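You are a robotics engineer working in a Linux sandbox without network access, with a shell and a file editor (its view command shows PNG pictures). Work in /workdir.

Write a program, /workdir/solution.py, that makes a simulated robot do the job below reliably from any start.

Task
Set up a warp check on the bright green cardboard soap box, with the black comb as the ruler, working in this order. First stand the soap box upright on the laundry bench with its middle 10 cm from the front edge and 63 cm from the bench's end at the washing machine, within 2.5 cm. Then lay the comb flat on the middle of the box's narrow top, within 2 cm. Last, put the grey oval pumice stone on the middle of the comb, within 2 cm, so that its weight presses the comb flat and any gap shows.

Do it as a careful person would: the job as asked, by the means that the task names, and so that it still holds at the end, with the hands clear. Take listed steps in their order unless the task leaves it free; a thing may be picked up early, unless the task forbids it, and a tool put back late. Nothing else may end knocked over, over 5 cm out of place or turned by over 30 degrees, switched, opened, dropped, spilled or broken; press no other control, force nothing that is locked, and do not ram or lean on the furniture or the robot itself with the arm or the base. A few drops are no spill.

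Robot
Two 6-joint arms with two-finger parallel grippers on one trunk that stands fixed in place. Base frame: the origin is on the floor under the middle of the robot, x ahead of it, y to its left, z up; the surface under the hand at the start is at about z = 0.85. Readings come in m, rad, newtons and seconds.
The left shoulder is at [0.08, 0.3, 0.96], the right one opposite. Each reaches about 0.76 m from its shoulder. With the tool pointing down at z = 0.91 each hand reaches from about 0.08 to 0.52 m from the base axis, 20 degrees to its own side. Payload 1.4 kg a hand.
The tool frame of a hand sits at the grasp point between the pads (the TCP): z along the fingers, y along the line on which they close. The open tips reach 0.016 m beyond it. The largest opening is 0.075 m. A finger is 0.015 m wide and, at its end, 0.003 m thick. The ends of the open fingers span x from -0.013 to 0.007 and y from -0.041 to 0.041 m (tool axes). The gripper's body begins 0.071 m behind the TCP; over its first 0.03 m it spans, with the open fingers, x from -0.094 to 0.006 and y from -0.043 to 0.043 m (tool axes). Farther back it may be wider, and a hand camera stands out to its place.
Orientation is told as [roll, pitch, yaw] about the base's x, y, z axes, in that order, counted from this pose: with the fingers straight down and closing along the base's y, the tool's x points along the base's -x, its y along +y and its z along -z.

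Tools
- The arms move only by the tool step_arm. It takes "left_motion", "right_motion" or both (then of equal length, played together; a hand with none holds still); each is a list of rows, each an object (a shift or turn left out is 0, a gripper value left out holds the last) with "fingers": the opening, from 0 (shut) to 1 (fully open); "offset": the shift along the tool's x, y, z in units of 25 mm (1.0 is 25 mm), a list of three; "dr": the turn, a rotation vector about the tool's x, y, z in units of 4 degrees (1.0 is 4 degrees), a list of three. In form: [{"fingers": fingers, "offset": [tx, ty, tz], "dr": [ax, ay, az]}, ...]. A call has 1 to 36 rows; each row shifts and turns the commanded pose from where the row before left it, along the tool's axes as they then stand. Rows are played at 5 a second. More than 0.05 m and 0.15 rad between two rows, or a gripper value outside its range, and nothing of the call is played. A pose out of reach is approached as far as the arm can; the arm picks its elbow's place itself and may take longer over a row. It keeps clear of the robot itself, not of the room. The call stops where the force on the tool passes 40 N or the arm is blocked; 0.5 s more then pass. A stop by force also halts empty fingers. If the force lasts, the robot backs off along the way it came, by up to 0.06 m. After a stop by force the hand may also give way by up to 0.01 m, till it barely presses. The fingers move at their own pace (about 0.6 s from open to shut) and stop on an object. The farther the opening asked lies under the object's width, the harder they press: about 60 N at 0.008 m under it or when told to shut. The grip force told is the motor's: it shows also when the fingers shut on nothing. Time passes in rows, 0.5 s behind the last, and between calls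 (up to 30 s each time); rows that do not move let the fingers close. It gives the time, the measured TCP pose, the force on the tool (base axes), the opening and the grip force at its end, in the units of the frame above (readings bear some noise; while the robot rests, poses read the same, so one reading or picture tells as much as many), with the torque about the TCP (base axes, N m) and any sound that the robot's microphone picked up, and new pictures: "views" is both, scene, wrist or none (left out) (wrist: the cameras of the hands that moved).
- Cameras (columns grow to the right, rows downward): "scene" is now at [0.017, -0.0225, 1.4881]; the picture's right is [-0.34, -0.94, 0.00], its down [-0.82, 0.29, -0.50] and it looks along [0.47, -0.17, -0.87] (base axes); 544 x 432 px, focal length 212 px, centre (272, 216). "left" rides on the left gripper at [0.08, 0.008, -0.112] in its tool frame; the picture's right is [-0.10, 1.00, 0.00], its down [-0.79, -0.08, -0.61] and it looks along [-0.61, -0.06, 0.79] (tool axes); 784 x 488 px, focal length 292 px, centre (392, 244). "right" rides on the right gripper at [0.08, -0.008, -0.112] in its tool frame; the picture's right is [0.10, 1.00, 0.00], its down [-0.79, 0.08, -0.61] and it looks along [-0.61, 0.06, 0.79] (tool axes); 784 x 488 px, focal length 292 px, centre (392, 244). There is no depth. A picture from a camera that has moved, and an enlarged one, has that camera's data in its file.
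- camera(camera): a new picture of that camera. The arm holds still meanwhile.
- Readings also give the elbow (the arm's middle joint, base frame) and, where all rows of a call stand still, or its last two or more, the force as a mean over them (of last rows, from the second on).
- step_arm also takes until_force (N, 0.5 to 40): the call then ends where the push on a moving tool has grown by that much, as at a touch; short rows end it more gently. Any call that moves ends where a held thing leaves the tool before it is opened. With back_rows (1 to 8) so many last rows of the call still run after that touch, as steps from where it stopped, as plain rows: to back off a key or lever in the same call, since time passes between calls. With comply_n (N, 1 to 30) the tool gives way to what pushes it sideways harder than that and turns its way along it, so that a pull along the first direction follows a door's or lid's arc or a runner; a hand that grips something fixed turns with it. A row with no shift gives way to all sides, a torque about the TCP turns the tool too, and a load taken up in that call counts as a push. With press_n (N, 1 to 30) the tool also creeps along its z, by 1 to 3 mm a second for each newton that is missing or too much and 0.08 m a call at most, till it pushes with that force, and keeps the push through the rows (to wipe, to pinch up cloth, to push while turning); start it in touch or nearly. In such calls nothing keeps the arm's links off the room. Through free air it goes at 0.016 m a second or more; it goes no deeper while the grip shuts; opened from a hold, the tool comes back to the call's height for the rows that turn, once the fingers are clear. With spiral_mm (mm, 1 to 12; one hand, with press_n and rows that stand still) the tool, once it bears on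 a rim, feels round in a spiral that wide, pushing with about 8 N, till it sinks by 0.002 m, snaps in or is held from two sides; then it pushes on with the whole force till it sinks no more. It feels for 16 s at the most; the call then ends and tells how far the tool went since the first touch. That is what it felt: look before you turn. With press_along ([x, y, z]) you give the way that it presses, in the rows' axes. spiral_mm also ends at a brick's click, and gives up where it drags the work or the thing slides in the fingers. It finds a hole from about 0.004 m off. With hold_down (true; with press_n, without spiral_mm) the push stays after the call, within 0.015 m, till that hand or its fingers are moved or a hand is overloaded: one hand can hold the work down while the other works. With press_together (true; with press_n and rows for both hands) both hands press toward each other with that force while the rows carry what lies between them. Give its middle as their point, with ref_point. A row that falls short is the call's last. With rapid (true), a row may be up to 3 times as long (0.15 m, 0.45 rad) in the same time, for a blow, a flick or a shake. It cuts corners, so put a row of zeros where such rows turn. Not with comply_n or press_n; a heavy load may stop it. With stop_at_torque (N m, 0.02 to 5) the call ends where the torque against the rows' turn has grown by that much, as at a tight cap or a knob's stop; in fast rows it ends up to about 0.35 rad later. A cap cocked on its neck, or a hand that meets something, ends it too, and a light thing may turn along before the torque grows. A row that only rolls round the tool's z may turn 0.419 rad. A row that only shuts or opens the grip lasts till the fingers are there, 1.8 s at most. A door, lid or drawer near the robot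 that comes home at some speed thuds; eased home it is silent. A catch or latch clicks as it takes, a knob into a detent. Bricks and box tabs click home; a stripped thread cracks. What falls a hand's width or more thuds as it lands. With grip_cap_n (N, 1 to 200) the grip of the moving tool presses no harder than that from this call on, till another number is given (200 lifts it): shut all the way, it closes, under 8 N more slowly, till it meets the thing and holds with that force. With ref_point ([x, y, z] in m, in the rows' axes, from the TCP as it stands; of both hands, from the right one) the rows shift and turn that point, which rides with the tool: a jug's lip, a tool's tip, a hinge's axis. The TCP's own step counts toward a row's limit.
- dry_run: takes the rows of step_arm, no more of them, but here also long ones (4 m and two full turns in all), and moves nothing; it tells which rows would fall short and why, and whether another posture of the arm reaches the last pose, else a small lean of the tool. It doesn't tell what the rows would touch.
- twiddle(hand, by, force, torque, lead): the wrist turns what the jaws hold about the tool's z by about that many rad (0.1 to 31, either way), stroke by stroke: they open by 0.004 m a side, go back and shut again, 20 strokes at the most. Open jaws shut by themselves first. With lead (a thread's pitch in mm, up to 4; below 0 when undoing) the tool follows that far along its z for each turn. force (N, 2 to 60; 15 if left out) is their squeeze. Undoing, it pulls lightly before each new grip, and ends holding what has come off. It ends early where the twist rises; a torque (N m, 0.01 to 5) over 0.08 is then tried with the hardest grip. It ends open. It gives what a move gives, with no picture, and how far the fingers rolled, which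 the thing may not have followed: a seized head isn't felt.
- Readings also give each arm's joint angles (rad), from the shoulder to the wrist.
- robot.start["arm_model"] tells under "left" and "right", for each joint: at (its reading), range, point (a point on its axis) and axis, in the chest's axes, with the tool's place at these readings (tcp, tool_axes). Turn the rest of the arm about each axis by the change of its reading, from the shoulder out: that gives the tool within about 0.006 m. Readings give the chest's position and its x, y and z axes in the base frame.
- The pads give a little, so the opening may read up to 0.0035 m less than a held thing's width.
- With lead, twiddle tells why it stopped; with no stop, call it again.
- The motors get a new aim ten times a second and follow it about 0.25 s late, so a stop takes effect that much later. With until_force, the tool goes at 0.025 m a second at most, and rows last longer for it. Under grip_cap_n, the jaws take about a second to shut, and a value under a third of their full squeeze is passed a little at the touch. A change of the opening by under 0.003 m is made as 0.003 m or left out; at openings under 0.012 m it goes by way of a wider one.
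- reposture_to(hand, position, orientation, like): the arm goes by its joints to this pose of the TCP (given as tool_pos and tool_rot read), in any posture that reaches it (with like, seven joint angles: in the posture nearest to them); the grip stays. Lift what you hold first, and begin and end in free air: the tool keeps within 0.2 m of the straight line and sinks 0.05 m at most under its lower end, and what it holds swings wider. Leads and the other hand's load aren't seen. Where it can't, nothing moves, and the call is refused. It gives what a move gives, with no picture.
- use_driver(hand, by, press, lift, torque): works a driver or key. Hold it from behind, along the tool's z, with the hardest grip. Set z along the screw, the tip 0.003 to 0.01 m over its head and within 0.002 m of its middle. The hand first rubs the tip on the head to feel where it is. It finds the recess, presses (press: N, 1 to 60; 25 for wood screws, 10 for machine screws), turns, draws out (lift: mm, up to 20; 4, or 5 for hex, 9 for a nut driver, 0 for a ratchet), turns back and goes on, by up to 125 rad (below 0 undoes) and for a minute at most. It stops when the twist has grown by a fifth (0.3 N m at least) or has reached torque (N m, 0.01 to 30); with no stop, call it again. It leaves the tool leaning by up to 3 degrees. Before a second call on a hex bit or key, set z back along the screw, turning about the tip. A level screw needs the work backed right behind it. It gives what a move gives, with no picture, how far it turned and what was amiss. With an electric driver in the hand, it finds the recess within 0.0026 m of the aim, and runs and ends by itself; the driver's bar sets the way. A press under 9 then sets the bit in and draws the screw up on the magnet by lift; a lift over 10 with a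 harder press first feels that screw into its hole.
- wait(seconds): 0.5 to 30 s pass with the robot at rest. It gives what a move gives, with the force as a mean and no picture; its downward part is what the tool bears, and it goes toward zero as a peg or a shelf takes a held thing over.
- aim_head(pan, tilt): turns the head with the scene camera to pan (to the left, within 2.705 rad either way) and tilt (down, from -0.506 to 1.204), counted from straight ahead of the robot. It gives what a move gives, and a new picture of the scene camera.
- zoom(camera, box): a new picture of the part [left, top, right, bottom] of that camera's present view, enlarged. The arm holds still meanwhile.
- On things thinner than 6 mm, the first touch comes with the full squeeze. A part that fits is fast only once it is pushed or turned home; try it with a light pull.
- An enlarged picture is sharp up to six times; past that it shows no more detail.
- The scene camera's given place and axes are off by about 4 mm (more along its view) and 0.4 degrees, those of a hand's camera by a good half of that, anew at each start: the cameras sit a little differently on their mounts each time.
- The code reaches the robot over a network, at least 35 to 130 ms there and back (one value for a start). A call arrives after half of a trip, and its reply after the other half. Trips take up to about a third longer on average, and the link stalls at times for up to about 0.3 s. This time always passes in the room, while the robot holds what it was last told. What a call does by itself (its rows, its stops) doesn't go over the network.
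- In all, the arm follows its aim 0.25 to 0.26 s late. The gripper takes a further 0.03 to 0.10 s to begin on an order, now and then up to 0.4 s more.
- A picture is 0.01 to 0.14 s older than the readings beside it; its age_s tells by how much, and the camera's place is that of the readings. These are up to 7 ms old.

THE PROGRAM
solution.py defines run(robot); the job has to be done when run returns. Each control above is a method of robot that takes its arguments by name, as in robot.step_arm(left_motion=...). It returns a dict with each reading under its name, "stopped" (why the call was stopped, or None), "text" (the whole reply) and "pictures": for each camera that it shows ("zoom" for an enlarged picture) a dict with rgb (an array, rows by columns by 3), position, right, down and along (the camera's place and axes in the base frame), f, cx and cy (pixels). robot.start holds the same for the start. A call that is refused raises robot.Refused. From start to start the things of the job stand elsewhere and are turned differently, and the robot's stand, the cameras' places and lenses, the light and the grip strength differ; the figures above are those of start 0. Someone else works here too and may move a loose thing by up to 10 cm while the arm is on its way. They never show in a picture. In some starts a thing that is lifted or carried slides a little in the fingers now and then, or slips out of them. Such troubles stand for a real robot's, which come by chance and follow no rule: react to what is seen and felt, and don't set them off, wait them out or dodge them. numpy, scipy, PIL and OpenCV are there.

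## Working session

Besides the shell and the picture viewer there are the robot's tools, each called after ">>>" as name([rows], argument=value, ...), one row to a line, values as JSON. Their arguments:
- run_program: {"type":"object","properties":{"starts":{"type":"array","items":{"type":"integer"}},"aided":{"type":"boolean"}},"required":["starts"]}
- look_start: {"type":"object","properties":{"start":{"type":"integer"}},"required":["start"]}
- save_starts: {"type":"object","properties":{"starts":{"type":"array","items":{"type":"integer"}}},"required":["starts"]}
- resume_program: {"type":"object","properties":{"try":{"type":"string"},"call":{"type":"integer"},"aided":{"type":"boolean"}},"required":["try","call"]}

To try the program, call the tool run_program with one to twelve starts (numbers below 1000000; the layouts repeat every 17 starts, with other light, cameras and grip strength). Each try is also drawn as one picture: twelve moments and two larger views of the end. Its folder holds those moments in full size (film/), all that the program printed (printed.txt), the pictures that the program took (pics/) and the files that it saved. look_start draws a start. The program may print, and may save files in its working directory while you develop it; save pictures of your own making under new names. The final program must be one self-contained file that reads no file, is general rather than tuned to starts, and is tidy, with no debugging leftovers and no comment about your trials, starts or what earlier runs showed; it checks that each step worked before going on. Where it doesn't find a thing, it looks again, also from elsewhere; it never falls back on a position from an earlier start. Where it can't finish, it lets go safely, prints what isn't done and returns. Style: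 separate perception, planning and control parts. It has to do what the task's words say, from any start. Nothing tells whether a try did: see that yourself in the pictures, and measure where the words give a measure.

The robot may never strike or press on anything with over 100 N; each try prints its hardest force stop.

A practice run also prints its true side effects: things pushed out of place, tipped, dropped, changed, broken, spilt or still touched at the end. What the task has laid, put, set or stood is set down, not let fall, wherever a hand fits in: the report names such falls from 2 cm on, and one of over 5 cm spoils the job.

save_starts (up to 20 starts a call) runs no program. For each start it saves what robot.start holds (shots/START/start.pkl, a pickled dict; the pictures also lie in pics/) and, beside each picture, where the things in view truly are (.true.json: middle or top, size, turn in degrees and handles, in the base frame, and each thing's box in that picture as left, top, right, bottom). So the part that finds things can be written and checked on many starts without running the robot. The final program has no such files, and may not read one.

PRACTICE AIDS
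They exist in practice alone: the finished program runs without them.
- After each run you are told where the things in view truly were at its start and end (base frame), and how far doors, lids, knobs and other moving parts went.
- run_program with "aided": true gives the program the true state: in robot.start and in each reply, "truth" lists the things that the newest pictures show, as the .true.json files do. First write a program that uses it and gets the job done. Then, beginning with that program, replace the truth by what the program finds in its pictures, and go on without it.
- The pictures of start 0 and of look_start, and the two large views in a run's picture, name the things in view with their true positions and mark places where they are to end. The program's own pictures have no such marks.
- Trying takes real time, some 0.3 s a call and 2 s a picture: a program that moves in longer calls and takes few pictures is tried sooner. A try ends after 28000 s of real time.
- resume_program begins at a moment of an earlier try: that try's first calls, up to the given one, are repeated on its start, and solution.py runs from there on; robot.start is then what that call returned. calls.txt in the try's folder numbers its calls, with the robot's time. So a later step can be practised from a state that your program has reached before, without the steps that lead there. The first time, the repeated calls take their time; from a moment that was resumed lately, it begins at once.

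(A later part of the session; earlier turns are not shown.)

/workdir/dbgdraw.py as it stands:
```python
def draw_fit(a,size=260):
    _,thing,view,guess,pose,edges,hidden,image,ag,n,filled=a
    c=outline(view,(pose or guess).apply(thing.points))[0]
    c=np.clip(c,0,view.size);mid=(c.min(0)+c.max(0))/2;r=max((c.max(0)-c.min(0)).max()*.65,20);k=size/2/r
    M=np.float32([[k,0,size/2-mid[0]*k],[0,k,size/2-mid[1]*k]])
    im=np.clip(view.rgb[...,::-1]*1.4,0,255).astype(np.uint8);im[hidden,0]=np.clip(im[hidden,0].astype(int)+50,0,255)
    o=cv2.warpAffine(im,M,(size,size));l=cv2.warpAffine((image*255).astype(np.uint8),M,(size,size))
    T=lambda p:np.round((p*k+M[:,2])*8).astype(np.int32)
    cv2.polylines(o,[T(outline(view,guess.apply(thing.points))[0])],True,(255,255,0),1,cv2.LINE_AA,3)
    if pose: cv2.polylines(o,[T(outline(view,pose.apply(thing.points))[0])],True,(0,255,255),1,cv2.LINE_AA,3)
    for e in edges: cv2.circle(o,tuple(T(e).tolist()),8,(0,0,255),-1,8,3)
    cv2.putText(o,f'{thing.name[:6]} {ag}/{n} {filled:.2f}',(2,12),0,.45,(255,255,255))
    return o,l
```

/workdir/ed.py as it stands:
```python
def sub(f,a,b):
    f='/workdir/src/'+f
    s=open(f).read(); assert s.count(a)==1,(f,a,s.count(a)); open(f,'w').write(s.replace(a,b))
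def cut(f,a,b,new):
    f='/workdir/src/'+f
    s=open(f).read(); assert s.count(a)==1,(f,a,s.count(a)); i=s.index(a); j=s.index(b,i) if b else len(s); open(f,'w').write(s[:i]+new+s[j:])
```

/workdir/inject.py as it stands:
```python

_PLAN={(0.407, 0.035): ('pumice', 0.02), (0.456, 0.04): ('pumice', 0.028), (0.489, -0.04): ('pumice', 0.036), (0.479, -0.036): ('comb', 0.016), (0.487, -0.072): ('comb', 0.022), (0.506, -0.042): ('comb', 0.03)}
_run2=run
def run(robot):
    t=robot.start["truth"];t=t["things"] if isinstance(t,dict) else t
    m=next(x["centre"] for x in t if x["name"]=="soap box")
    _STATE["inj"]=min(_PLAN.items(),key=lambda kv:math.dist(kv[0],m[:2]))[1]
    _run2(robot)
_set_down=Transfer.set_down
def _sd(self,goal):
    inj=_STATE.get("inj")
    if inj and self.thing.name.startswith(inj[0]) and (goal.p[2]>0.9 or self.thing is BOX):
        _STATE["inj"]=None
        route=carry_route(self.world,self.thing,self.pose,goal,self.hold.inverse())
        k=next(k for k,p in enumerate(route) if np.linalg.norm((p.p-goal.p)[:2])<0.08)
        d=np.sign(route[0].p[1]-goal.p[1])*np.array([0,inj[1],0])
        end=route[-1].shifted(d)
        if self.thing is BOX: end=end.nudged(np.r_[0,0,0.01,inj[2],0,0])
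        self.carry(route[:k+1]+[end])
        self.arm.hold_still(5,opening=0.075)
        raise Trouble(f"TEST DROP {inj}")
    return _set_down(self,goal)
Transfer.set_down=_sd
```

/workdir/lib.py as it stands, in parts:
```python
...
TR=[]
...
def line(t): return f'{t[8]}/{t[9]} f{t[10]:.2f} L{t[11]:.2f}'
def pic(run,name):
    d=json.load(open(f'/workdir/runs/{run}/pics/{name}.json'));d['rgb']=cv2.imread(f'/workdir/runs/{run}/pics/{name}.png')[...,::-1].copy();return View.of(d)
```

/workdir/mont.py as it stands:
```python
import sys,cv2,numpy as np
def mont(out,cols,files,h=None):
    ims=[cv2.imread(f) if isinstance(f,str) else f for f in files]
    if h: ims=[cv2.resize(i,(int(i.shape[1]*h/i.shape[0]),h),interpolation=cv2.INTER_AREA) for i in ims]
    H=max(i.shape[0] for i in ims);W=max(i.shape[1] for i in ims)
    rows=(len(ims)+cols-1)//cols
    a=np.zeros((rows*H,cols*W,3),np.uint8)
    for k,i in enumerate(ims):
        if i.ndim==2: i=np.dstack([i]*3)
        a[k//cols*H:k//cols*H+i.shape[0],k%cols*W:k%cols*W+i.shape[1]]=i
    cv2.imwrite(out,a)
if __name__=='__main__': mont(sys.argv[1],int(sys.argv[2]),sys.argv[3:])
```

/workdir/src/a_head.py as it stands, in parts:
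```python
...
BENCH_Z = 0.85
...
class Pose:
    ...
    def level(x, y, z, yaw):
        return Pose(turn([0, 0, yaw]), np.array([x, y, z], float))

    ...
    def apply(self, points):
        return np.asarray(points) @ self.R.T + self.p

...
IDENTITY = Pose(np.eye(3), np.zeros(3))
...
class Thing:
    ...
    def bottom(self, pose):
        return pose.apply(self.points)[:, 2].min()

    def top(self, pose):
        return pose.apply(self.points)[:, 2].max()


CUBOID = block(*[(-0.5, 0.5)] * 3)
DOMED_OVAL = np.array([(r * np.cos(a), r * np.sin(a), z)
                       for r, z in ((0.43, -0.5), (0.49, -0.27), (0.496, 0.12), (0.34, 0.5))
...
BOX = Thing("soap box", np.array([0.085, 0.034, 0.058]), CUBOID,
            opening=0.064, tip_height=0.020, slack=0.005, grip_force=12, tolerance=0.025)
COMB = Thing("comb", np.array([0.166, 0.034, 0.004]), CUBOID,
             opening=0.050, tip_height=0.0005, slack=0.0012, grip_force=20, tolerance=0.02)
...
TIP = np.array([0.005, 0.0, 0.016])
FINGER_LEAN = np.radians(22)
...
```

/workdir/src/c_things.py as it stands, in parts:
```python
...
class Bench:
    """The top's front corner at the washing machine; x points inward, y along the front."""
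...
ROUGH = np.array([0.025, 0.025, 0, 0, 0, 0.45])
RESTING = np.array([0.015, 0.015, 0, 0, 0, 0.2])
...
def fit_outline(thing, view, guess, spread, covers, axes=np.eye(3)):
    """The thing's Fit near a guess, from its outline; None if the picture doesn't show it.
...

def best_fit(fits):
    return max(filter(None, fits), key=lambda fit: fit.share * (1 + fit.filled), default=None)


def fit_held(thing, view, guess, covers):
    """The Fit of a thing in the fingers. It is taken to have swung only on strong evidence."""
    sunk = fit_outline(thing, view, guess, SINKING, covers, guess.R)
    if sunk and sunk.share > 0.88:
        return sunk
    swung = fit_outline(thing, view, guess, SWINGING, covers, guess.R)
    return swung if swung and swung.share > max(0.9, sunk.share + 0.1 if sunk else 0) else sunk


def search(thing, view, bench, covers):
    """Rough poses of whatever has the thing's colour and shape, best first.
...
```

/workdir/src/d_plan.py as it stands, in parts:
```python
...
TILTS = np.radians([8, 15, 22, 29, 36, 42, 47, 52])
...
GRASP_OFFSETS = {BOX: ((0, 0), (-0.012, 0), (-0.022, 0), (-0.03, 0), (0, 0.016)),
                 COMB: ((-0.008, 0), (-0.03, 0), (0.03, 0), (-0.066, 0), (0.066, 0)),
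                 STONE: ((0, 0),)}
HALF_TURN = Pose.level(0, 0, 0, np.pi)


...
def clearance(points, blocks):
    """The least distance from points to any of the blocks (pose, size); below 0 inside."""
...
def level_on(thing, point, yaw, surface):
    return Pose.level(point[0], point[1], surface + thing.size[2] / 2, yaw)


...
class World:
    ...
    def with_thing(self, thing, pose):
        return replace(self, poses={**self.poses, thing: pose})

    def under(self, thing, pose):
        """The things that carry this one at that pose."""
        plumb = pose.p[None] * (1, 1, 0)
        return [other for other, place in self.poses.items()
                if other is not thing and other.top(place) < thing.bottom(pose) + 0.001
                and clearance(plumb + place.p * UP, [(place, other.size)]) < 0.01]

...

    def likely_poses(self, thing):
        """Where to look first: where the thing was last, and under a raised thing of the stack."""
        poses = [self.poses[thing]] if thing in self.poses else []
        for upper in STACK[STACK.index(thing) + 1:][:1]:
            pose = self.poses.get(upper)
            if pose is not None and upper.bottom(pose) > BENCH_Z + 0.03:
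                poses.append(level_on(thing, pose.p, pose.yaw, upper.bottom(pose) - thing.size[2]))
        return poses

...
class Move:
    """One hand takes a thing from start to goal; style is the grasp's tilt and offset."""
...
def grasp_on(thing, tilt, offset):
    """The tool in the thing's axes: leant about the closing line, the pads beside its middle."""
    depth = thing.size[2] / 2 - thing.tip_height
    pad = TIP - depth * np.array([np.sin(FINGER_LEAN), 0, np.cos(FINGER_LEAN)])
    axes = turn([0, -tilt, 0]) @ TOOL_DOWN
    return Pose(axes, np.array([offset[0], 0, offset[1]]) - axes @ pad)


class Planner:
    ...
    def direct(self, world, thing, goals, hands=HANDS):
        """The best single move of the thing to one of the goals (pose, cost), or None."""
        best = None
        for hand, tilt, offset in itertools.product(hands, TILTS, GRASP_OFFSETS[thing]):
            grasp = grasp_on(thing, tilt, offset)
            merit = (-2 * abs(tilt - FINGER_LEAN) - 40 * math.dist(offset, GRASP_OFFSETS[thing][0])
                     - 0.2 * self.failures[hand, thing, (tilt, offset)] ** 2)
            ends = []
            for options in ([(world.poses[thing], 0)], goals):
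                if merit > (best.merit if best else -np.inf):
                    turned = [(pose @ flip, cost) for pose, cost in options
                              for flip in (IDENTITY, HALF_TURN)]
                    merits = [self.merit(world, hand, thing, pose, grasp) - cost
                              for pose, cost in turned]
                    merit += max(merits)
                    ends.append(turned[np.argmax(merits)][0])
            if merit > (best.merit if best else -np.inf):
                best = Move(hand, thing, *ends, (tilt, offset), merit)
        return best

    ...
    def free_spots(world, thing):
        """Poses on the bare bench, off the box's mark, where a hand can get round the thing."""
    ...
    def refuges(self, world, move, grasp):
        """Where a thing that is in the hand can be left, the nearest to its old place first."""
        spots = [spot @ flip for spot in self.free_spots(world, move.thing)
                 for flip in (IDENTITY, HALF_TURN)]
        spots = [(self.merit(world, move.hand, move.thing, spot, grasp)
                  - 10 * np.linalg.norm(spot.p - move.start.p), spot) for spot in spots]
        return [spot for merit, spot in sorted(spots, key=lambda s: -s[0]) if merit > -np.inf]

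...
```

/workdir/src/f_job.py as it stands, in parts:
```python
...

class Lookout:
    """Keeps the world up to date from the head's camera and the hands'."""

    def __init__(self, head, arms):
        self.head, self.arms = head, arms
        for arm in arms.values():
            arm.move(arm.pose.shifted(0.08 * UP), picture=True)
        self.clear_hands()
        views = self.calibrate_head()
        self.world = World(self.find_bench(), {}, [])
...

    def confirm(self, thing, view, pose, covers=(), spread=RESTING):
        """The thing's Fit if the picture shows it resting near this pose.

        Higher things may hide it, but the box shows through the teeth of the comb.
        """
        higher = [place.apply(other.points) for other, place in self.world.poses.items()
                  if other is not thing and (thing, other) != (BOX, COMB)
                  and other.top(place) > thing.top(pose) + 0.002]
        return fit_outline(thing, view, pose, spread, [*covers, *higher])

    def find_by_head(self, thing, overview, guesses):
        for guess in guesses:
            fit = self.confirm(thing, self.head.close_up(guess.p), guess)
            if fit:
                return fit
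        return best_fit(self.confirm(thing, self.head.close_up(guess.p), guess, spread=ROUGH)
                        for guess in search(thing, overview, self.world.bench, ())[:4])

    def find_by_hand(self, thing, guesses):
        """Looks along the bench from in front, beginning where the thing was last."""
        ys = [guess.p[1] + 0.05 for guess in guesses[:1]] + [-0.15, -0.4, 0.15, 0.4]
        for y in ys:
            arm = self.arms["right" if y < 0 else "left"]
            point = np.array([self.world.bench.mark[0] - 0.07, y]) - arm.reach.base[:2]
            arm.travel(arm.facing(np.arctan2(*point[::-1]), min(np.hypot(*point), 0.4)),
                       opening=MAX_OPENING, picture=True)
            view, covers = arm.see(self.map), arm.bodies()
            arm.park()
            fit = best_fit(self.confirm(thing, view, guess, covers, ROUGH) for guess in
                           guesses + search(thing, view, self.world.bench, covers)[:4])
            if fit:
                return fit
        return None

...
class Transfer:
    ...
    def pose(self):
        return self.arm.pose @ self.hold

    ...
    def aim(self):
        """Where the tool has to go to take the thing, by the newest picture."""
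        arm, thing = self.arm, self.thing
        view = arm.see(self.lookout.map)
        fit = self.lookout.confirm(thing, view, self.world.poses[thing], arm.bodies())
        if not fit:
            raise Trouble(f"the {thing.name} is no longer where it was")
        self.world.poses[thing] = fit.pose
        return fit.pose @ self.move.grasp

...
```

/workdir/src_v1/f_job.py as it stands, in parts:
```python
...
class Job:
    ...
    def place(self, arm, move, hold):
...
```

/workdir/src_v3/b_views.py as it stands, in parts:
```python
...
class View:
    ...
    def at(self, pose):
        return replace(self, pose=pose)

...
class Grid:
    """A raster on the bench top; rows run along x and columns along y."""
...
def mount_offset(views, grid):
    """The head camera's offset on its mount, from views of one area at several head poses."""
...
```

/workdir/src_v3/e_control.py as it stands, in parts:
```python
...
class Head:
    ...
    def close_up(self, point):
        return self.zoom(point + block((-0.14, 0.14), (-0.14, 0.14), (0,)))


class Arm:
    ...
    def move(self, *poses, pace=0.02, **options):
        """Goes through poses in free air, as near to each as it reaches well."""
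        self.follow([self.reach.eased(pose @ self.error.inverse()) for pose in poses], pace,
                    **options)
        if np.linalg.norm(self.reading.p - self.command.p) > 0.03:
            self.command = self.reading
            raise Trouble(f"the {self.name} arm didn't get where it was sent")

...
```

View /workdir/v/a.png

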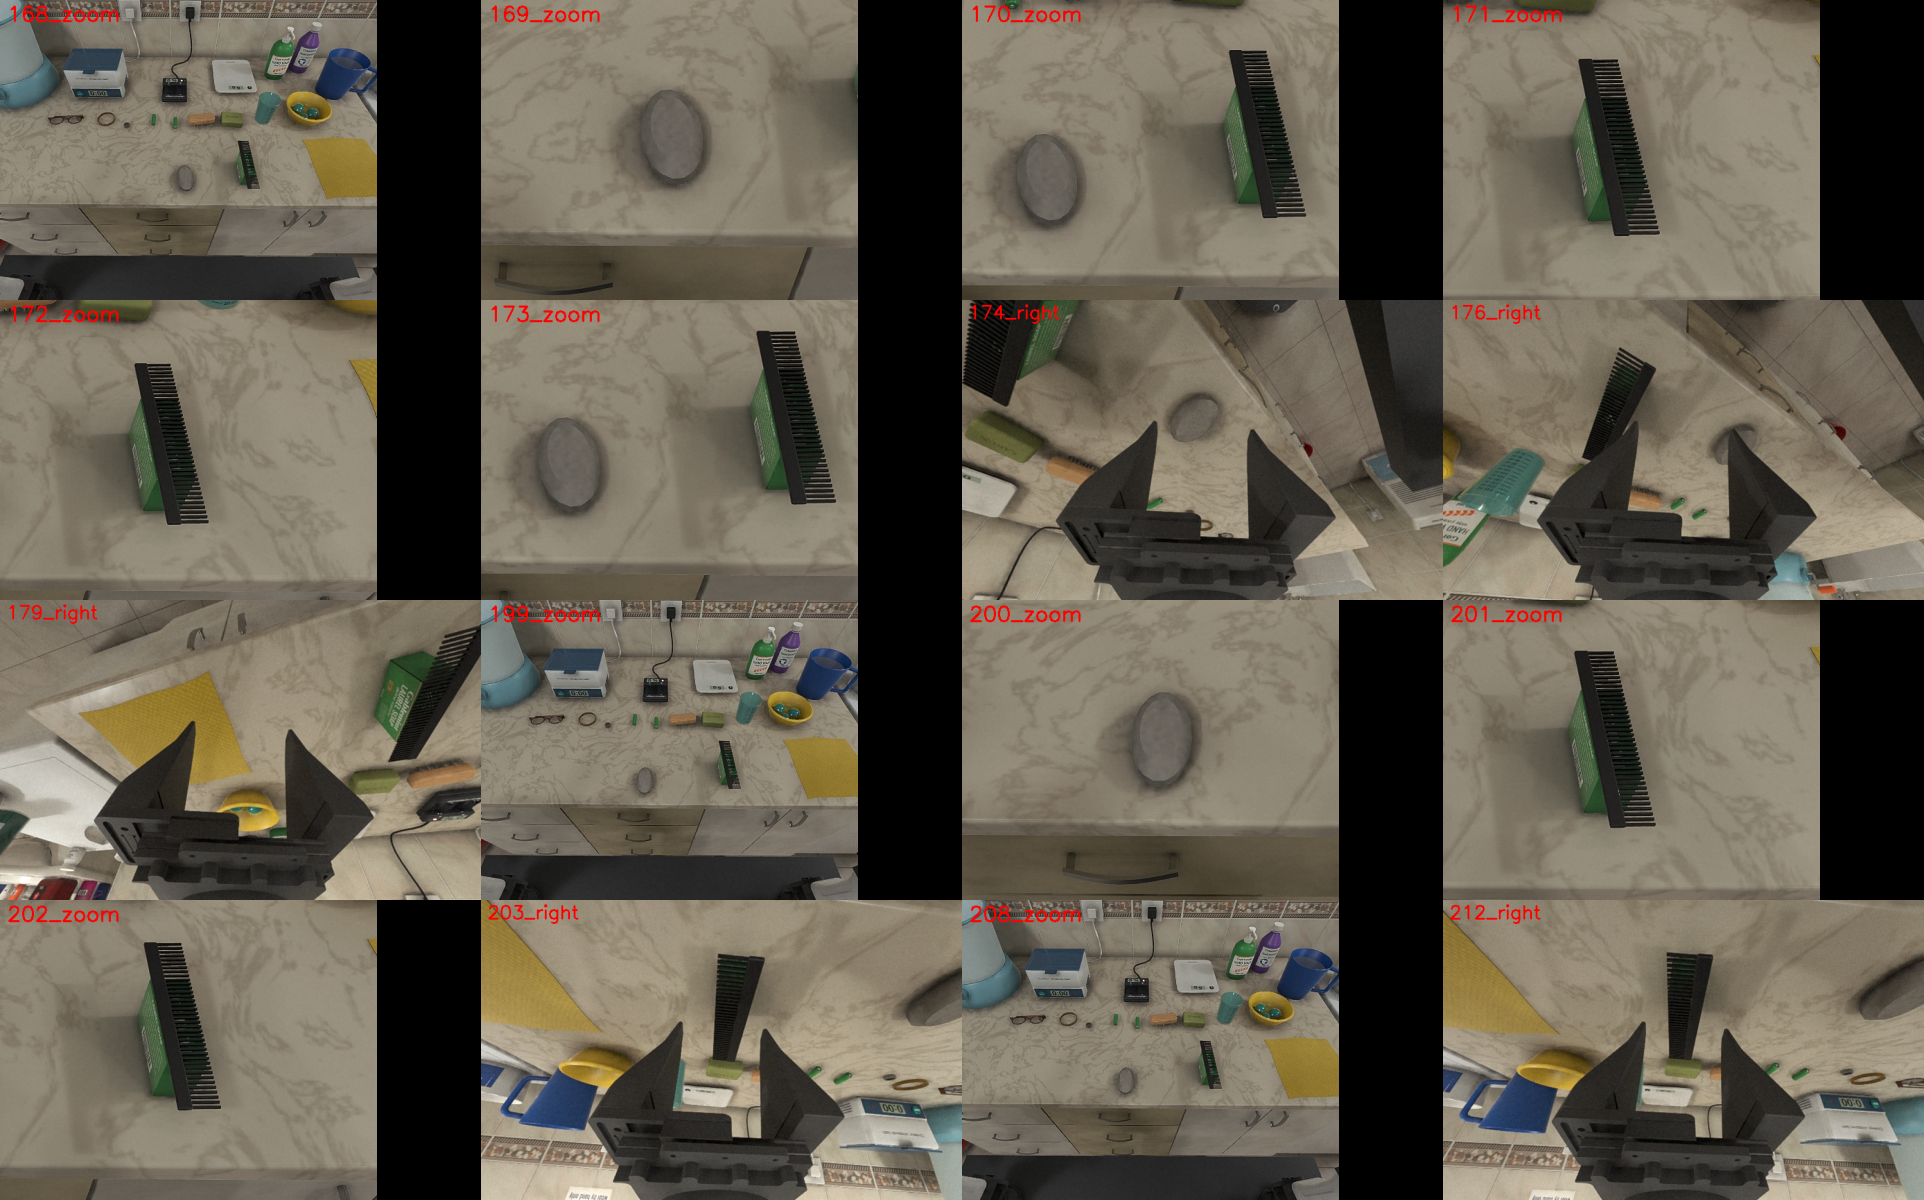

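```bash
cd /workdir && cat > t30.py <<'E'
from lib import *
run='015_start61'
views=[pic(run,n) for n in ('007_zoom','009_zoom','011_zoom','013_zoom')]
off=mount_offset(views,Grid(0.3,0.72,-0.3,0.12))
C=lambda n:(lambda v:v.at(v.pose@off))(pic(run,n))
bench=Bench(Pose.level(.30,-.73,.85,0))
ov=C('168_zoom')
gs=search(COMB,ov,bench,())
print(TR[-1])
for g,n in zip(gs,('171_zoom','172_zoom')):
    TR.clear();f=fit_outline(COMB,C(n),g,ROUGH,[]);print(n,g.p.round(3),round(g.yaw,2),line(TR[-1]),TR[-1][4].p.round(4),TR[-1][4].yaw,f and f.share)
    for nn in ('171_zoom','172_zoom','201_zoom'):
        TR.clear();f2=fit_outline(COMB,C(nn),TR0 if 0 else (f.pose if f else g),RESTING,[]);print('   ',nn,line(TR[-1]),TR[-1][4].p.round(4),bool(f2))
print([g.p.round(3) for g in search(BOX,ov,bench,())],TR[-1])
pickle.dump((off.R,off.p),open('/tmp/off61.pkl','wb'))
E
python3 t30.py
```

```text
('search', 'comb', [0.73, 0.62])
171_zoom [ 0.444 -0.221  0.852] 0.0 109/120 f1.00 L0.56 [ 0.437  -0.2226  0.852 ] 0.026210481157209573 0.9083333333333333
    171_zoom 109/120 f1.00 L0.56 [ 0.437  -0.2226  0.852 ] True
    172_zoom 109/120 f0.99 L0.56 [ 0.4371 -0.2223  0.852 ] True
    201_zoom 109/120 f1.00 L0.56 [ 0.4371 -0.2224  0.852 ] True
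172_zoom [ 0.407 -0.202  0.91 ] 0.0 106/120 f0.91 L0.49 [ 0.4042 -0.2025  0.91  ] 0.013293727640923176 0.8833333333333333
    171_zoom 110/120 f0.92 L0.59 [ 0.4079 -0.2025  0.91  ] True
    172_zoom 110/120 f0.92 L0.59 [ 0.4079 -0.2025  0.91  ] True
    201_zoom 110/120 f0.92 L0.59 [ 0.408  -0.2026  0.91  ] True
[] ('search', 'soap box', [])
```

```bash
cd /workdir && cp -r src src_v4 && cat ed.py mkinj.py build.py t24.py; cat chk.sh lg.sh
```

```text
def sub(f,a,b):
    f='/workdir/src/'+f
    s=open(f).read(); assert s.count(a)==1,(f,a,s.count(a)); open(f,'w').write(s.replace(a,b))
def cut(f,a,b,new):
    f='/workdir/src/'+f
    s=open(f).read(); assert s.count(a)==1,(f,a,s.count(a)); i=s.index(a); j=s.index(b,i) if b else len(s); open(f,'w').write(s[:i]+new+s[j:])
import sys,json
from lib import truth
plan=eval(sys.argv[1])
keys={}
for s,v in plan.items():
    T=truth(s);b=T['soap box'];m=b['centre'];keys[(round(m[0],3),round(m[1],3))]=v
open('inject.py','w').write('''
_PLAN=%r
_run2=run
def run(robot):
    t=robot.start["truth"];t=t["things"] if isinstance(t,dict) else t
    m=next(x["centre"] for x in t if x["name"]=="soap box")
    _STATE["inj"]=min(_PLAN.items(),key=lambda kv:math.dist(kv[0],m[:2]))[1]
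    _run2(robot)
_set_down=Transfer.set_down
def _sd(self,goal):
    inj=_STATE.get("inj")
    if inj and self.thing.name.startswith(inj[0]) and (goal.p[2]>0.9 or self.thing is BOX):
        _STATE["inj"]=None
        route=carry_route(self.world,self.thing,self.pose,goal,self.hold.inverse())
        k=next(k for k,p in enumerate(route) if np.linalg.norm((p.p-goal.p)[:2])<0.08)
        d=np.sign(route[0].p[1]-goal.p[1])*np.array([0,inj[1],0])
        end=route[-1].shifted(d)
        if self.thing is BOX: end=end.nudged(np.r_[0,0,0.01,inj[2],0,0])
        self.carry(route[:k+1]+[end])
        self.arm.hold_still(5,opening=0.075)
        raise Trouble(f"TEST DROP {inj}")
    return _set_down(self,goal)
Transfer.set_down=_sd
'''%keys)
import glob,sys
s=''.join(open(f).read() for f in sorted(glob.glob('/workdir/src/[a-y]_*.py')))
if 'final' in sys.argv: s=''.join(l for l in s.splitlines(True) if not l.rstrip().endswith('# DEBUG'))
else: s+='\n\n'+open('/workdir/dbgdraw.py').read()+open('/workdir/dbgtail.py').read()+''.join(open(f).read() for f in sys.argv[1:])
compile(s,'solution.py','exec');open('/workdir/solution.py','w').write(s)
from t23 import *
# things lying next to the stack (after a fall), any yaw
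bad=0
for i in range(N):
    s=i%17;P,w=setup(s);victim=STACK[1+rng.integers(2)]
    for th in STACK[:STACK.index(victim)]: w=w.with_thing(th,w.goal(th))
    while True:
        m=w.bench.mark;p=level_on(victim,m+np.r_[rng.uniform(-.06,.12),rng.uniform(-.12,.12),0],rng.normal(0,float(sys.argv[3])),BENCH_Z)
        if clearance(p.apply(THING_SKIN[victim]),w.blocks(victim)+w.clutter)>0.001: break
    w=w.with_thing(victim,p);o=[];t0=time.time();worst=0
    for k in range(14):
        th=next((x for x in STACK if w.miss(x)>.01),None)
        if th is None: break
        m=P.next_move(w,th)
        if m is None: o.append('NONE');break
        o.append(f"{m.hand[0]}{m.thing.name[:1]}"+('' if m.merit>-3 else f'({m.merit:.0f})'));w=w.with_thing(m.thing,m.goal)
    f=o[-1]=='NONE' or k==13;bad+=f
    if f or len(o)>4: print(s,victim.name[:4],((p.p-w.bench.mark)*1000)[:2].round(),round(np.degrees(p.yaw)),*o,f'{time.time()-t0:.0f}s','FAIL' if f else '')
print(bad,N)
#!/bin/bash
# per run: setbacks, failed locates, bad hand fits, big in-hand changes
for d in runs/$1*; do echo "$(basename $d) moves $(grep -c ^MOVE $d/log.txt) locfail $(grep -c FAILED $d/log.txt) heldNone $(grep -c 'HELD None' $d/log.txt) handsearch $(grep -A1 '^search' $d/log.txt | grep -c f292) sup $(grep SUPPORT $d/log.txt | awk '{print $NF}' | tr '\n' ' ') rel $(grep RELEASE $d/log.txt | awk '{print $5}' | tr '\n' ' ')"; done; python3 t18.py $1
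#!/bin/bash
for r in "$@"; do echo "== $r"; grep -E "WORLD|MOVE|PRINT|HELD|GRASP|SUPPORT|RELEASE|FAILED|BAD|bare|None 0|stopp|Error|search" runs/$r/log.txt | sed -e 's/ miss inf//g' -e 's/-0\.0 /0 /g' -e 's/ 0\.0 / 0 /g'| cut -c1-165 | awk '/HELD/{printf "%s |",$0;next}{print}'; done
```

```bash
cd /workdir && python3 - <<'E'
from ed import *
sub('d_plan.py','HALF_TURN = Pose.level(0, 0, 0, np.pi)\n','FLIPS = (IDENTITY, Pose.level(0, 0, 0, np.pi))\n')
sub('d_plan.py','''    def likely_poses(self, thing):''','''    def pinches_box(self, thing, tool):
        """Whether fingers that close on the thin comb there would catch the box under it too."""
        return (thing is COMB and BOX in self.under(COMB, self.poses[COMB])
                and clearance(tool.apply([TIP]), [(self.poses[BOX], BOX.size)]) < 0.015)

    def likely_poses(self, thing):''')
cut('d_plan.py','''        best = None
        for hand, tilt, offset in''','''            if merit > (best.merit if best else -np.inf):
                best = Move(''','''        best = None
        goals = [(pose @ flip, cost) for pose, cost in goals for flip in FLIPS]
        for hand, tilt, offset in itertools.product(hands, TILTS, GRASP_OFFSETS[thing]):
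            grasp = grasp_on(thing, tilt, offset)
            merit = (-2 * abs(tilt - FINGER_LEAN) - 40 * math.dist(offset, GRASP_OFFSETS[thing][0])
                     - 0.2 * self.failures[hand, thing, (tilt, offset)] ** 2)
            starts = [(pose, np.inf if world.pinches_box(thing, pose @ grasp) else 0)
                      for pose in (world.poses[thing] @ flip for flip in FLIPS)]
            ends = []
            for options in (starts, goals):
                if merit > (best.merit if best else -np.inf):
                    merits = [self.merit(world, hand, thing, pose, grasp) - cost
                              for pose, cost in options]
                    merit += max(merits)
                    ends.append(options[np.argmax(merits)][0])
''')
sub('d_plan.py','''        spots = [spot @ flip for spot in self.free_spots(world, move.thing)
                 for flip in (IDENTITY, HALF_TURN)]
''','''        spots = [spot @ flip for spot in self.free_spots(world, move.thing) for flip in FLIPS]
''')
cut('c_things.py','def best_fit(fits):','def fit_held','')
cut('f_job.py','''    def confirm(self, thing, view, pose''','''    def find_by_hand''','''    def find_by_head(self, thing, overview, guesses):
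        for guess in guesses:
            fit = confirm(self.world, thing, self.head.close_up(guess.p), guess)
            if fit:
                return fit
        guesses = search(thing, overview, self.world.bench, ())[:4]
        return best_match(self.world, thing, [(self.head.close_up(g.p), g) for g in guesses])

''')
sub('f_job.py','''            fit = best_fit(self.confirm(thing, view, guess, covers, ROUGH) for guess in
                           guesses + search(thing, view, self.world.bench, covers)[:4])
''','''            found = search(thing, view, self.world.bench, covers)[:4]
            fit = best_match(self.world, thing, [(view, g) for g in guesses + found], covers)
''')
sub('f_job.py','''class Lookout:
''','''def confirm(world, thing, view, pose, covers=(), spread=RESTING):
    """The thing's Fit if the picture shows it resting near this pose.

    Higher things may hide it, but the box shows through the teeth of the comb.
    """
    higher = [place.apply(other.points) for other, place in world.poses.items()
              if other is not thing and (thing, other) != (BOX, COMB)
              and other.top(place) > thing.top(pose) + 0.002]
    return fit_outline(thing, view, pose, spread, [*covers, *higher])


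def best_match(world, thing, trials, covers=()):
    """The best Fit for some pictures and rough guesses (view, pose), or None.

    An outline hardly tells how high a thing lies; the box under it, or its absence, does.
    """
    best, best_score = None, 0
    for view, guess in trials:
        fit = confirm(world, thing, view, guess, covers, ROUGH)
        score = fit.share * (1 + fit.filled) if fit else 0
        if fit and thing.is_raised(fit.pose):
            below = level_on(BOX, fit.pose.p, fit.pose.yaw, BENCH_Z)
            box = confirm(world.with_thing(thing, fit.pose), BOX, view, below, covers, ROUGH)
            score *= 2 if box else 0.5
        if score > best_score:
            best, best_score = fit, score
    return best


class Lookout:
''')
sub('f_job.py','self.lookout.confirm(thing, view,','confirm(self.world, thing, view,')
sub('a_head.py','''        return pose.apply(self.points)[:, 2].max()
''','''        return pose.apply(self.points)[:, 2].max()

    def is_raised(self, pose):
        return self.bottom(pose) > BENCH_Z + 0.03
''')
sub('d_plan.py','upper.bottom(pose) > BENCH_Z + 0.03','upper.is_raised(pose)')
E
grep -n "HALF_TURN\|best_fit\|\.confirm" src/*.py dbg*.py t2[34].py t8.py
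cat > t31.py <<'E'
from lib import *
run='015_start61'
off=Pose(*pickle.load(open('/tmp/off61.pkl','rb')))
C=lambda n:(lambda v:v.at(v.pose@off))(pic(run,n))
w=World(Bench(Pose.level(.30,-.73,.85,0)),{},[])
gs=search(COMB,C('168_zoom'),w.bench,())
TR.clear();f=best_match(w,COMB,[(C(n),g) for g,n in zip(gs,('171_zoom','172_zoom'))]);print(f.pose.p,[(t[1].name,line(t),t[4].p.round(3)) for t in TR])
E
python3 t31.py; (python3 t24.py 1 34 0.3 > /tmp/a1.txt &  python3 t24.py 2 34 0.8 > /tmp/a2.txt; wait); cat /tmp/a1.txt /tmp/a2.txt
```

```text
[ 0.40420036 -0.20254669  0.91      ] [('comb', '109/120 f1.00 L0.56', array([ 0.437, -0.223,  0.852])), ('comb', '106/120 f0.91 L0.49', array([ 0.404, -0.203,  0.91 ])), ('soap box', '87/120 f0.62 L0.59', array([ 0.409, -0.202,  0.879]))]
1 pumi [-13.  60.] -5 rc rs(-3) rp(-4) rs rc rp 0s 
5 pumi [ 47. -58.] -16 rc rs rp rs rc rp 0s 
6 pumi [32. 61.] -9 rc rs rp(-3) rs rc rp 0s 
15 pumi [-22.  80.] 15 rc rs rp rs rc rp 0s 
15 pumi [-9. 60.] 11 rc rs(-3) lp rs rc lp rp 1s 
0 34
2 pumi [ 80. -44.] 36 rc rs rp rs rc rp 0s 
8 pumi [-25. -79.] -9 rc rs rp rs rc rp 0s 
16 pumi [ 50. -51.] 18 rc rs rp rs rc rp 0s 
6 pumi [99. 14.] 61 rc rs rp rs rc rp 0s 
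0 34
```

```bash
cd /workdir && python3 mkinj.py "{10:('pumice',0.06),0:('pumice',0.055),3:('pumice',0.065),5:('pumice',0.05),8:('pumice',0.06),13:('pumice',0.058)}" && python3 build.py inject.py && grep -c "TEST DROP" solution.py
```

```text
1
```

>>> run_program(starts=[61,0,3,5,8,13], aided=true)

```text
start 61: the program ran to its end; ended at 519 s after 248 calls; force stops 0; side effects: none; picture: runs/016_start61/film.png
truly, at the start (base frame, m): soap box middle [0.456, 0.04, 0.879], turned 0.0 degrees; laundry bench top [0.67, 0.045, 0.85], turned -90.0 degrees; comb middle [0.391, -0.288, 0.852], turned 0.0 degrees; pumice stone middle [0.38, 0.131, 0.864], turned 0.0 degrees; bangle middle [0.63, 0.27, 0.854], turned -90.0 degrees; dosing cup middle [0.64, -0.31, 0.899], turned -90.0 degrees; cleaning cloth middle [0.437, -0.542, 0.851], its own corners [[0.321, -0.433, 0.851], [0.327, -0.651, 0.851], [0.547, -0.646, 0.851], [0.541, -0.428, 0.851]], 100% lying open; olive soap bar middle [0.62, -0.19, 0.865], turned -96.0 degrees; reading glasses middle [0.625, 0.42, 0.858], turned -86.0 degrees; rechargeable battery middle [0.625, 0.094, 0.857], turned -90.0 degrees; capsule bowl middle [0.66, -0.47, 0.876], turned -90.0 degrees; stain brush middle [0.615, -0.08, 0.867], turned -82.0 degrees; detergent capsule middle [0.686, -0.455, 0.864], turned -50.0 degrees; top mending drawer middle [0.521, 0.09, 0.656], slid to 0.0 (shut 0.0, open 0.43); rechargeable battery middle [0.61, 0.014, 0.857], turned -90.0 degrees; top peg drawer middle [0.521, 0.57, 0.656], slid to 0.0 (shut 0.0, open 0.43)
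truly, at the end (base frame, m): soap box middle [0.399, -0.097, 0.879], turned 1.0 degrees; laundry bench top [0.67, 0.045, 0.85], turned -90.0 degrees; comb middle [0.397, -0.096, 0.91], turned 0.0 degrees; pumice stone middle [0.399, -0.097, 0.926], turned 0.0 degrees; cleaning cloth middle [0.437, -0.542, 0.851], its own corners [[0.321, -0.433, 0.851], [0.327, -0.651, 0.851], [0.547, -0.646, 0.851], [0.541, -0.428, 0.851]], 100% lying open
truly, parts that move: top mending drawer slides from 0 (shut) to 430 (open) mm: 0 at the start, 0 to 0 on the way, 0 at the end; top peg drawer slides from 0 (shut) to 430 (open) mm: 0 at the start, 0 to 0 on the way, 0 at the end; left arm of the reading glasses turns from 0 (shut) to 92 (open) degrees: -0 at the start, -0 to -0 on the way, -0 at the end; ultrasonic bath lid turns from 0 (shut) to 105 (open) degrees: -0 at the start, -0 to -0 on the way, -0 at the end; hand washer crank turns from 0 (shut) to 360 (open) degrees: 0 at the start, 0 to 0 on the way, 0 at the end; right arm of the reading glasses turns from 0 (shut) to 92 (open) degrees: -0 at the start, -0 to -0 on the way, -0 at the end; dosing scale tare button slides from 0 (shut) to 2 (open) mm: -0 at the start, -0 to -0 on the way, -0 at the end; left detergent cupboard door turns from 0 (shut) to 105 (open) degrees: 0 at the start, 0 to 0 on the way, 0 at the end
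Looking again: TEST DROP ('pumice', 0.06).
Looking again: the left arm stopped: stopped in row 8 (left hand): the held thing left the tool; the commanded pose is now the measured one.
Looking again: the left arm stopped: stopped in row 5 (left hand): the held thing left the tool; the commanded pose is now the measured one.
The warp check is set up.

start 0: the program ran to its end; ended at 449 s after 223 calls; force stops 0; side effects: none; picture: runs/016_start0/film.png
truly, at the start (base frame, m): soap box middle [0.544, 0.018, 0.879], turned 0.0 degrees; laundry bench top [0.72, -0.005, 0.85], turned -90.0 degrees; comb middle [0.541, -0.223, 0.852], turned 0.0 degrees; pumice stone middle [0.428, 0.121, 0.864], turned 0.0 degrees; olive soap bar middle [0.67, -0.24, 0.865], turned -96.0 degrees; reading glasses middle [0.675, 0.37, 0.858], turned -86.0 degrees; bangle middle [0.68, 0.22, 0.854], turned -90.0 degrees; dosing cup middle [0.69, -0.36, 0.899], turned -90.0 degrees; cleaning cloth middle [0.487, -0.592, 0.851], its own corners [[0.371, -0.483, 0.851], [0.377, -0.701, 0.851], [0.597, -0.696, 0.851], [0.591, -0.478, 0.851]], 100% lying open; stain brush middle [0.665, -0.13, 0.867], turned -82.0 degrees; top peg drawer middle [0.571, 0.52, 0.656], slid to 0.0 (shut 0.0, open 0.43); rechargeable battery middle [0.66, -0.036, 0.857], turned -90.0 degrees; rechargeable battery middle [0.675, 0.044, 0.857], turned -90.0 degrees; capsule bowl middle [0.71, -0.52, 0.876], turned -90.0 degrees; top mending drawer middle [0.571, 0.04, 0.656], slid to 0.0 (shut 0.0, open 0.43); hand washer crank middle [0.685, 0.6, 0.967], turned to 0.0 degrees (shut 0.0, open 360.0)
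truly, at the end (base frame, m): soap box middle [0.449, -0.146, 0.879], turned 1.0 degrees; laundry bench top [0.72, -0.005, 0.85], turned -90.0 degrees; comb middle [0.447, -0.148, 0.91], turned 0.0 degrees; pumice stone middle [0.451, -0.147, 0.926], turned -1.0 degrees; cleaning cloth middle [0.487, -0.592, 0.851], its own corners [[0.371, -0.483, 0.851], [0.377, -0.701, 0.851], [0.597, -0.696, 0.851], [0.591, -0.478, 0.851]], 100% lying open
truly, parts that move: top peg drawer slides from 0 (shut) to 430 (open) mm: 0 at the start, 0 to 0 on the way, 0 at the end; top mending drawer slides from 0 (shut) to 430 (open) mm: 0 at the start, 0 to 0 on the way, 0 at the end; hand washer crank turns from 0 (shut) to 360 (open) degrees: 0 at the start, 0 to 0 on the way, 0 at the end; right arm of the reading glasses turns from 0 (shut) to 92 (open) degrees: -0 at the start, -0 to -0 on the way, -0 at the end; left arm of the reading glasses turns from 0 (shut) to 92 (open) degrees: -0 at the start, -0 to -0 on the way, -0 at the end; ultrasonic start button slides from 0 (shut) to 3 (open) mm: -0 at the start, -0 to -0 on the way, -0 at the end; left charger spring contact slides from 0 (shut) to 4 (open) mm: -0 at the start, -0 to -0 on the way, -0 at the end; right charger spring contact slides from 0 (shut) to 4 (open) mm: -0 at the start, -0 to -0 on the way, -0 at the end
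Looking again: the soap box is no longer where it was.
Looking again: the left arm stopped: stopped in row 7 (left hand): the held thing left the tool; the commanded pose is now the measured one.
Looking again: TEST DROP ('pumice', 0.055).
The warp check is set up.

start 3: the program ran to its end; ended at 264 s after 136 calls; force stops 0; side effects: none; picture: runs/016_start3/film.png
truly, at the start (base frame, m): soap box middle [0.506, -0.042, 0.879], turned 0.0 degrees; laundry bench top [0.72, -0.005, 0.85], turned -90.0 degrees; comb middle [0.498, -0.31, 0.852], turned 0.0 degrees; pumice stone middle [0.485, 0.277, 0.864], turned 0.0 degrees; olive soap bar middle [0.67, -0.24, 0.865], turned -96.0 degrees; reading glasses middle [0.675, 0.37, 0.858], turned -86.0 degrees; bangle middle [0.68, 0.22, 0.854], turned -90.0 degrees; dosing cup middle [0.69, -0.36, 0.899], turned -90.0 degrees; finger ring middle [0.65, 0.14, 0.854], turned -90.0 degrees; cleaning cloth middle [0.487, -0.592, 0.851], its own corners [[0.371, -0.483, 0.851], [0.377, -0.701, 0.851], [0.597, -0.696, 0.851], [0.591, -0.478, 0.851]], 100% lying open; stain brush middle [0.665, -0.13, 0.867], turned -82.0 degrees; top peg drawer middle [0.571, 0.52, 0.656], slid to 0.0 (shut 0.0, open 0.43); rechargeable battery middle [0.66, -0.036, 0.857], turned -90.0 degrees; rechargeable battery middle [0.675, 0.044, 0.857], turned -90.0 degrees; capsule bowl middle [0.71, -0.52, 0.876], turned -90.0 degrees; top mending drawer middle [0.571, 0.04, 0.656], slid to 0.0 (shut 0.0, open 0.43)
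truly, at the end (base frame, m): soap box middle [0.448, -0.146, 0.879], turned 0.0 degrees; laundry bench top [0.72, -0.005, 0.85], turned -90.0 degrees; comb middle [0.445, -0.146, 0.91], turned 0.0 degrees; pumice stone middle [0.448, -0.147, 0.926], turned 0.0 degrees; cleaning cloth middle [0.487, -0.592, 0.851], its own corners [[0.371, -0.483, 0.851], [0.377, -0.701, 0.851], [0.597, -0.696, 0.851], [0.591, -0.478, 0.851]], 100% lying open
truly, parts that move: top peg drawer slides from 0 (shut) to 430 (open) mm: 0 at the start, 0 to 0 on the way, 0 at the end; top mending drawer slides from 0 (shut) to 430 (open) mm: 0 at the start, 0 to 0 on the way, 0 at the end; right arm of the reading glasses turns from 0 (shut) to 92 (open) degrees: -0 at the start, -0 to -0 on the way, -0 at the end; left arm of the reading glasses turns from 0 (shut) to 92 (open) degrees: -0 at the start, -0 to -0 on the way, -0 at the end; ultrasonic start button slides from 0 (shut) to 3 (open) mm: -0 at the start, -0 to -0 on the way, -0 at the end; hand washer crank turns from 0 (shut) to 360 (open) degrees: 0 at the start, 0 to 0 on the way, 0 at the end; right charger spring contact slides from 0 (shut) to 4 (open) mm: -0 at the start, -0 to -0 on the way, -0 at the end; dosing scale tare button slides from 0 (shut) to 2 (open) mm: -0 at the start, -0 to -0 on the way, -0 at the end
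Looking again: the right arm stopped: stopped in row 6 (right hand): the held thing left the tool; the commanded pose is now the measured one.
Looking again: the right arm stopped: stopped in row 8 (right hand): the held thing left the tool; the commanded pose is now the measured one.
The warp check is set up.

start 5: the program ran to its end; ended at 415 s after 216 calls; force stops 0; side effects: none; picture: runs/016_start5/film.png
truly, at the start (base frame, m): soap box middle [0.473, -0.012, 0.879], turned 0.0 degrees; laundry bench top [0.72, -0.005, 0.85], turned -90.0 degrees; comb middle [0.534, -0.27, 0.852], turned 0.0 degrees; pumice stone middle [0.552, 0.14, 0.864], turned 0.0 degrees; olive soap bar middle [0.67, -0.24, 0.865], turned -96.0 degrees; reading glasses middle [0.675, 0.37, 0.858], turned -86.0 degrees; bangle middle [0.68, 0.22, 0.854], turned -90.0 degrees; dosing cup middle [0.69, -0.36, 0.899], turned -90.0 degrees; finger ring middle [0.65, 0.14, 0.854], turned -90.0 degrees; cleaning cloth middle [0.487, -0.592, 0.851], its own corners [[0.371, -0.483, 0.851], [0.377, -0.701, 0.851], [0.597, -0.696, 0.851], [0.591, -0.478, 0.851]], 100% lying open; stain brush middle [0.665, -0.13, 0.867], turned -82.0 degrees; top peg drawer middle [0.571, 0.52, 0.656], slid to 0.0 (shut 0.0, open 0.43); rechargeable battery middle [0.66, -0.036, 0.857], turned -90.0 degrees; rechargeable battery middle [0.675, 0.044, 0.857], turned -90.0 degrees; capsule bowl middle [0.71, -0.52, 0.876], turned -90.0 degrees; top mending drawer middle [0.571, 0.04, 0.656], slid to 0.0 (shut 0.0, open 0.43)
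truly, at the end (base frame, m): soap box middle [0.447, -0.148, 0.879], turned 0.0 degrees; laundry bench top [0.72, -0.005, 0.85], turned -90.0 degrees; comb middle [0.445, -0.147, 0.91], turned 0.0 degrees; pumice stone middle [0.448, -0.147, 0.926], turned 0.0 degrees; cleaning cloth middle [0.487, -0.592, 0.851], its own corners [[0.371, -0.483, 0.851], [0.377, -0.701, 0.851], [0.597, -0.696, 0.851], [0.591, -0.478, 0.851]], 100% lying open
truly, parts that move: top peg drawer slides from 0 (shut) to 430 (open) mm: 0 at the start, 0 to 0 on the way, 0 at the end; top mending drawer slides from 0 (shut) to 430 (open) mm: 0 at the start, 0 to 0 on the way, 0 at the end; ultrasonic start button slides from 0 (shut) to 3 (open) mm: -0 at the start, -0 to -0 on the way, -0 at the end; hand washer crank turns from 0 (shut) to 360 (open) degrees: 0 at the start, 0 to 0 on the way, 0 at the end; right arm of the reading glasses turns from 0 (shut) to 92 (open) degrees: -0 at the start, -0 to -0 on the way, -0 at the end; left arm of the reading glasses turns from 0 (shut) to 92 (open) degrees: -0 at the start, -0 to -0 on the way, -0 at the end; dosing scale tare button slides from 0 (shut) to 2 (open) mm: -0 at the start, -0 to -0 on the way, -0 at the end; left charger spring contact slides from 0 (shut) to 4 (open) mm: -0 at the start, -0 to -0 on the way, -0 at the end
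Looking again: TEST DROP ('pumice', 0.05).
The warp check is set up.

start 8: the program ran to its end; ended at 562 s after 255 calls; force stops 0; side effects: none; picture: runs/016_start8/film.png
truly, at the start (base frame, m): soap box middle [0.523, 0.015, 0.879], turned 0.0 degrees; laundry bench top [0.77, -0.005, 0.85], turned -90.0 degrees; comb middle [0.546, -0.374, 0.852], turned 0.0 degrees; pumice stone middle [0.503, 0.215, 0.864], turned 0.0 degrees; cleaning cloth middle [0.537, -0.592, 0.851], its own corners [[0.421, -0.483, 0.851], [0.427, -0.701, 0.851], [0.647, -0.696, 0.851], [0.641, -0.478, 0.851]], 100% lying open; olive soap bar middle [0.72, -0.24, 0.865], turned -96.0 degrees; reading glasses middle [0.725, 0.37, 0.858], turned -86.0 degrees; bangle middle [0.73, 0.22, 0.854], turned -90.0 degrees; finger ring middle [0.7, 0.14, 0.854], turned -90.0 degrees; dosing cup middle [0.74, -0.36, 0.899], turned -90.0 degrees; stain brush middle [0.715, -0.13, 0.867], turned -82.0 degrees; top peg drawer middle [0.621, 0.52, 0.656], slid to 0.0 (shut 0.0, open 0.43); top mending drawer middle [0.621, 0.04, 0.656], slid to 0.0 (shut 0.0, open 0.43); rechargeable battery middle [0.71, -0.036, 0.857], turned -90.0 degrees; rechargeable battery middle [0.725, 0.044, 0.857], turned -90.0 degrees; capsule bowl middle [0.76, -0.52, 0.876], turned -90.0 degrees
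truly, at the end (base frame, m): soap box middle [0.498, -0.147, 0.879], turned 0.0 degrees; laundry bench top [0.77, -0.005, 0.85], turned -90.0 degrees; comb middle [0.495, -0.146, 0.91], turned 0.0 degrees; pumice stone middle [0.5, -0.147, 0.926], turned -1.0 degrees
truly, parts that move: top peg drawer slides from 0 (shut) to 430 (open) mm: 0 at the start, 0 to 0 on the way, 0 at the end; top mending drawer slides from 0 (shut) to 430 (open) mm: 0 at the start, 0 to 0 on the way, 0 at the end; left arm of the reading glasses turns from 0 (shut) to 92 (open) degrees: -0 at the start, -0 to -0 on the way, -0 at the end; ultrasonic start button slides from 0 (shut) to 3 (open) mm: -0 at the start, -0 to -0 on the way, -0 at the end; right charger spring contact slides from 0 (shut) to 4 (open) mm: -0 at the start, -0 to -0 on the way, -0 at the end; right arm of the reading glasses turns from 0 (shut) to 92 (open) degrees: -0 at the start, -0 to -0 on the way, -0 at the end; left detergent cupboard door turns from 0 (shut) to 105 (open) degrees: 0 at the start, 0 to 0 on the way, 0 at the end; left charger spring contact slides from 0 (shut) to 4 (open) mm: -0 at the start, -0 to -0 on the way, -0 at the end
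Looking again: the comb is no longer where it was.
Looking again: TEST DROP ('pumice', 0.06).
The warp check is set up.

start 13: the program ran to its end; ended at 245 s after 124 calls; force stops 0; side effects: none; picture: runs/016_start13/film.png
truly, at the start (base frame, m): soap box middle [0.564, -0.007, 0.879], turned 0.0 degrees; laundry bench top [0.77, -0.005, 0.85], turned -90.0 degrees; comb middle [0.58, -0.353, 0.852], turned 0.0 degrees; pumice stone middle [0.569, 0.281, 0.864], turned 0.0 degrees; cleaning cloth middle [0.537, -0.592, 0.851], its own corners [[0.421, -0.483, 0.851], [0.427, -0.701, 0.851], [0.647, -0.696, 0.851], [0.641, -0.478, 0.851]], 100% lying open; olive soap bar middle [0.72, -0.24, 0.865], turned -96.0 degrees; reading glasses middle [0.725, 0.37, 0.858], turned -86.0 degrees; bangle middle [0.73, 0.22, 0.854], turned -90.0 degrees; dosing cup middle [0.74, -0.36, 0.899], turned -90.0 degrees; stain brush middle [0.715, -0.13, 0.867], turned -82.0 degrees; top peg drawer middle [0.621, 0.52, 0.656], slid to 0.0 (shut 0.0, open 0.43); top mending drawer middle [0.621, 0.04, 0.656], slid to 0.0 (shut 0.0, open 0.43); rechargeable battery middle [0.71, -0.036, 0.857], turned -90.0 degrees; rechargeable battery middle [0.725, 0.044, 0.857], turned -90.0 degrees; capsule bowl middle [0.76, -0.52, 0.876], turned -90.0 degrees; left detergent cupboard door middle [0.44, -0.343, 0.456], turned to 0.0 degrees (shut 0.0, open 105.0)
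truly, at the end (base frame, m): soap box middle [0.497, -0.147, 0.879], turned 0.0 degrees; laundry bench top [0.77, -0.005, 0.85], turned -90.0 degrees; comb middle [0.495, -0.145, 0.91], turned 0.0 degrees; pumice stone middle [0.499, -0.147, 0.926], turned 0.0 degrees
truly, parts that move: top peg drawer slides from 0 (shut) to 430 (open) mm: 0 at the start, 0 to 0 on the way, 0 at the end; top mending drawer slides from 0 (shut) to 430 (open) mm: 0 at the start, 0 to 0 on the way, 0 at the end; left detergent cupboard door turns from 0 (shut) to 105 (open) degrees: 0 at the start, 0 to 0 on the way, 0 at the end; right arm of the reading glasses turns from 0 (shut) to 92 (open) degrees: -0 at the start, -0 to -0 on the way, -0 at the end; left arm of the reading glasses turns from 0 (shut) to 92 (open) degrees: -0 at the start, -0 to -0 on the way, -0 at the end; ultrasonic start button slides from 0 (shut) to 3 (open) mm: -0 at the start, -0 to -0 on the way, -0 at the end; dosing scale tare button slides from 0 (shut) to 2 (open) mm: -0 at the start, -0 to -0 on the way, -0 at the end; right charger spring contact slides from 0 (shut) to 4 (open) mm: -0 at the start, -0 to -0 on the way, -0 at the end
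Looking again: TEST DROP ('pumice', 0.058).
The warp check is set up.
```

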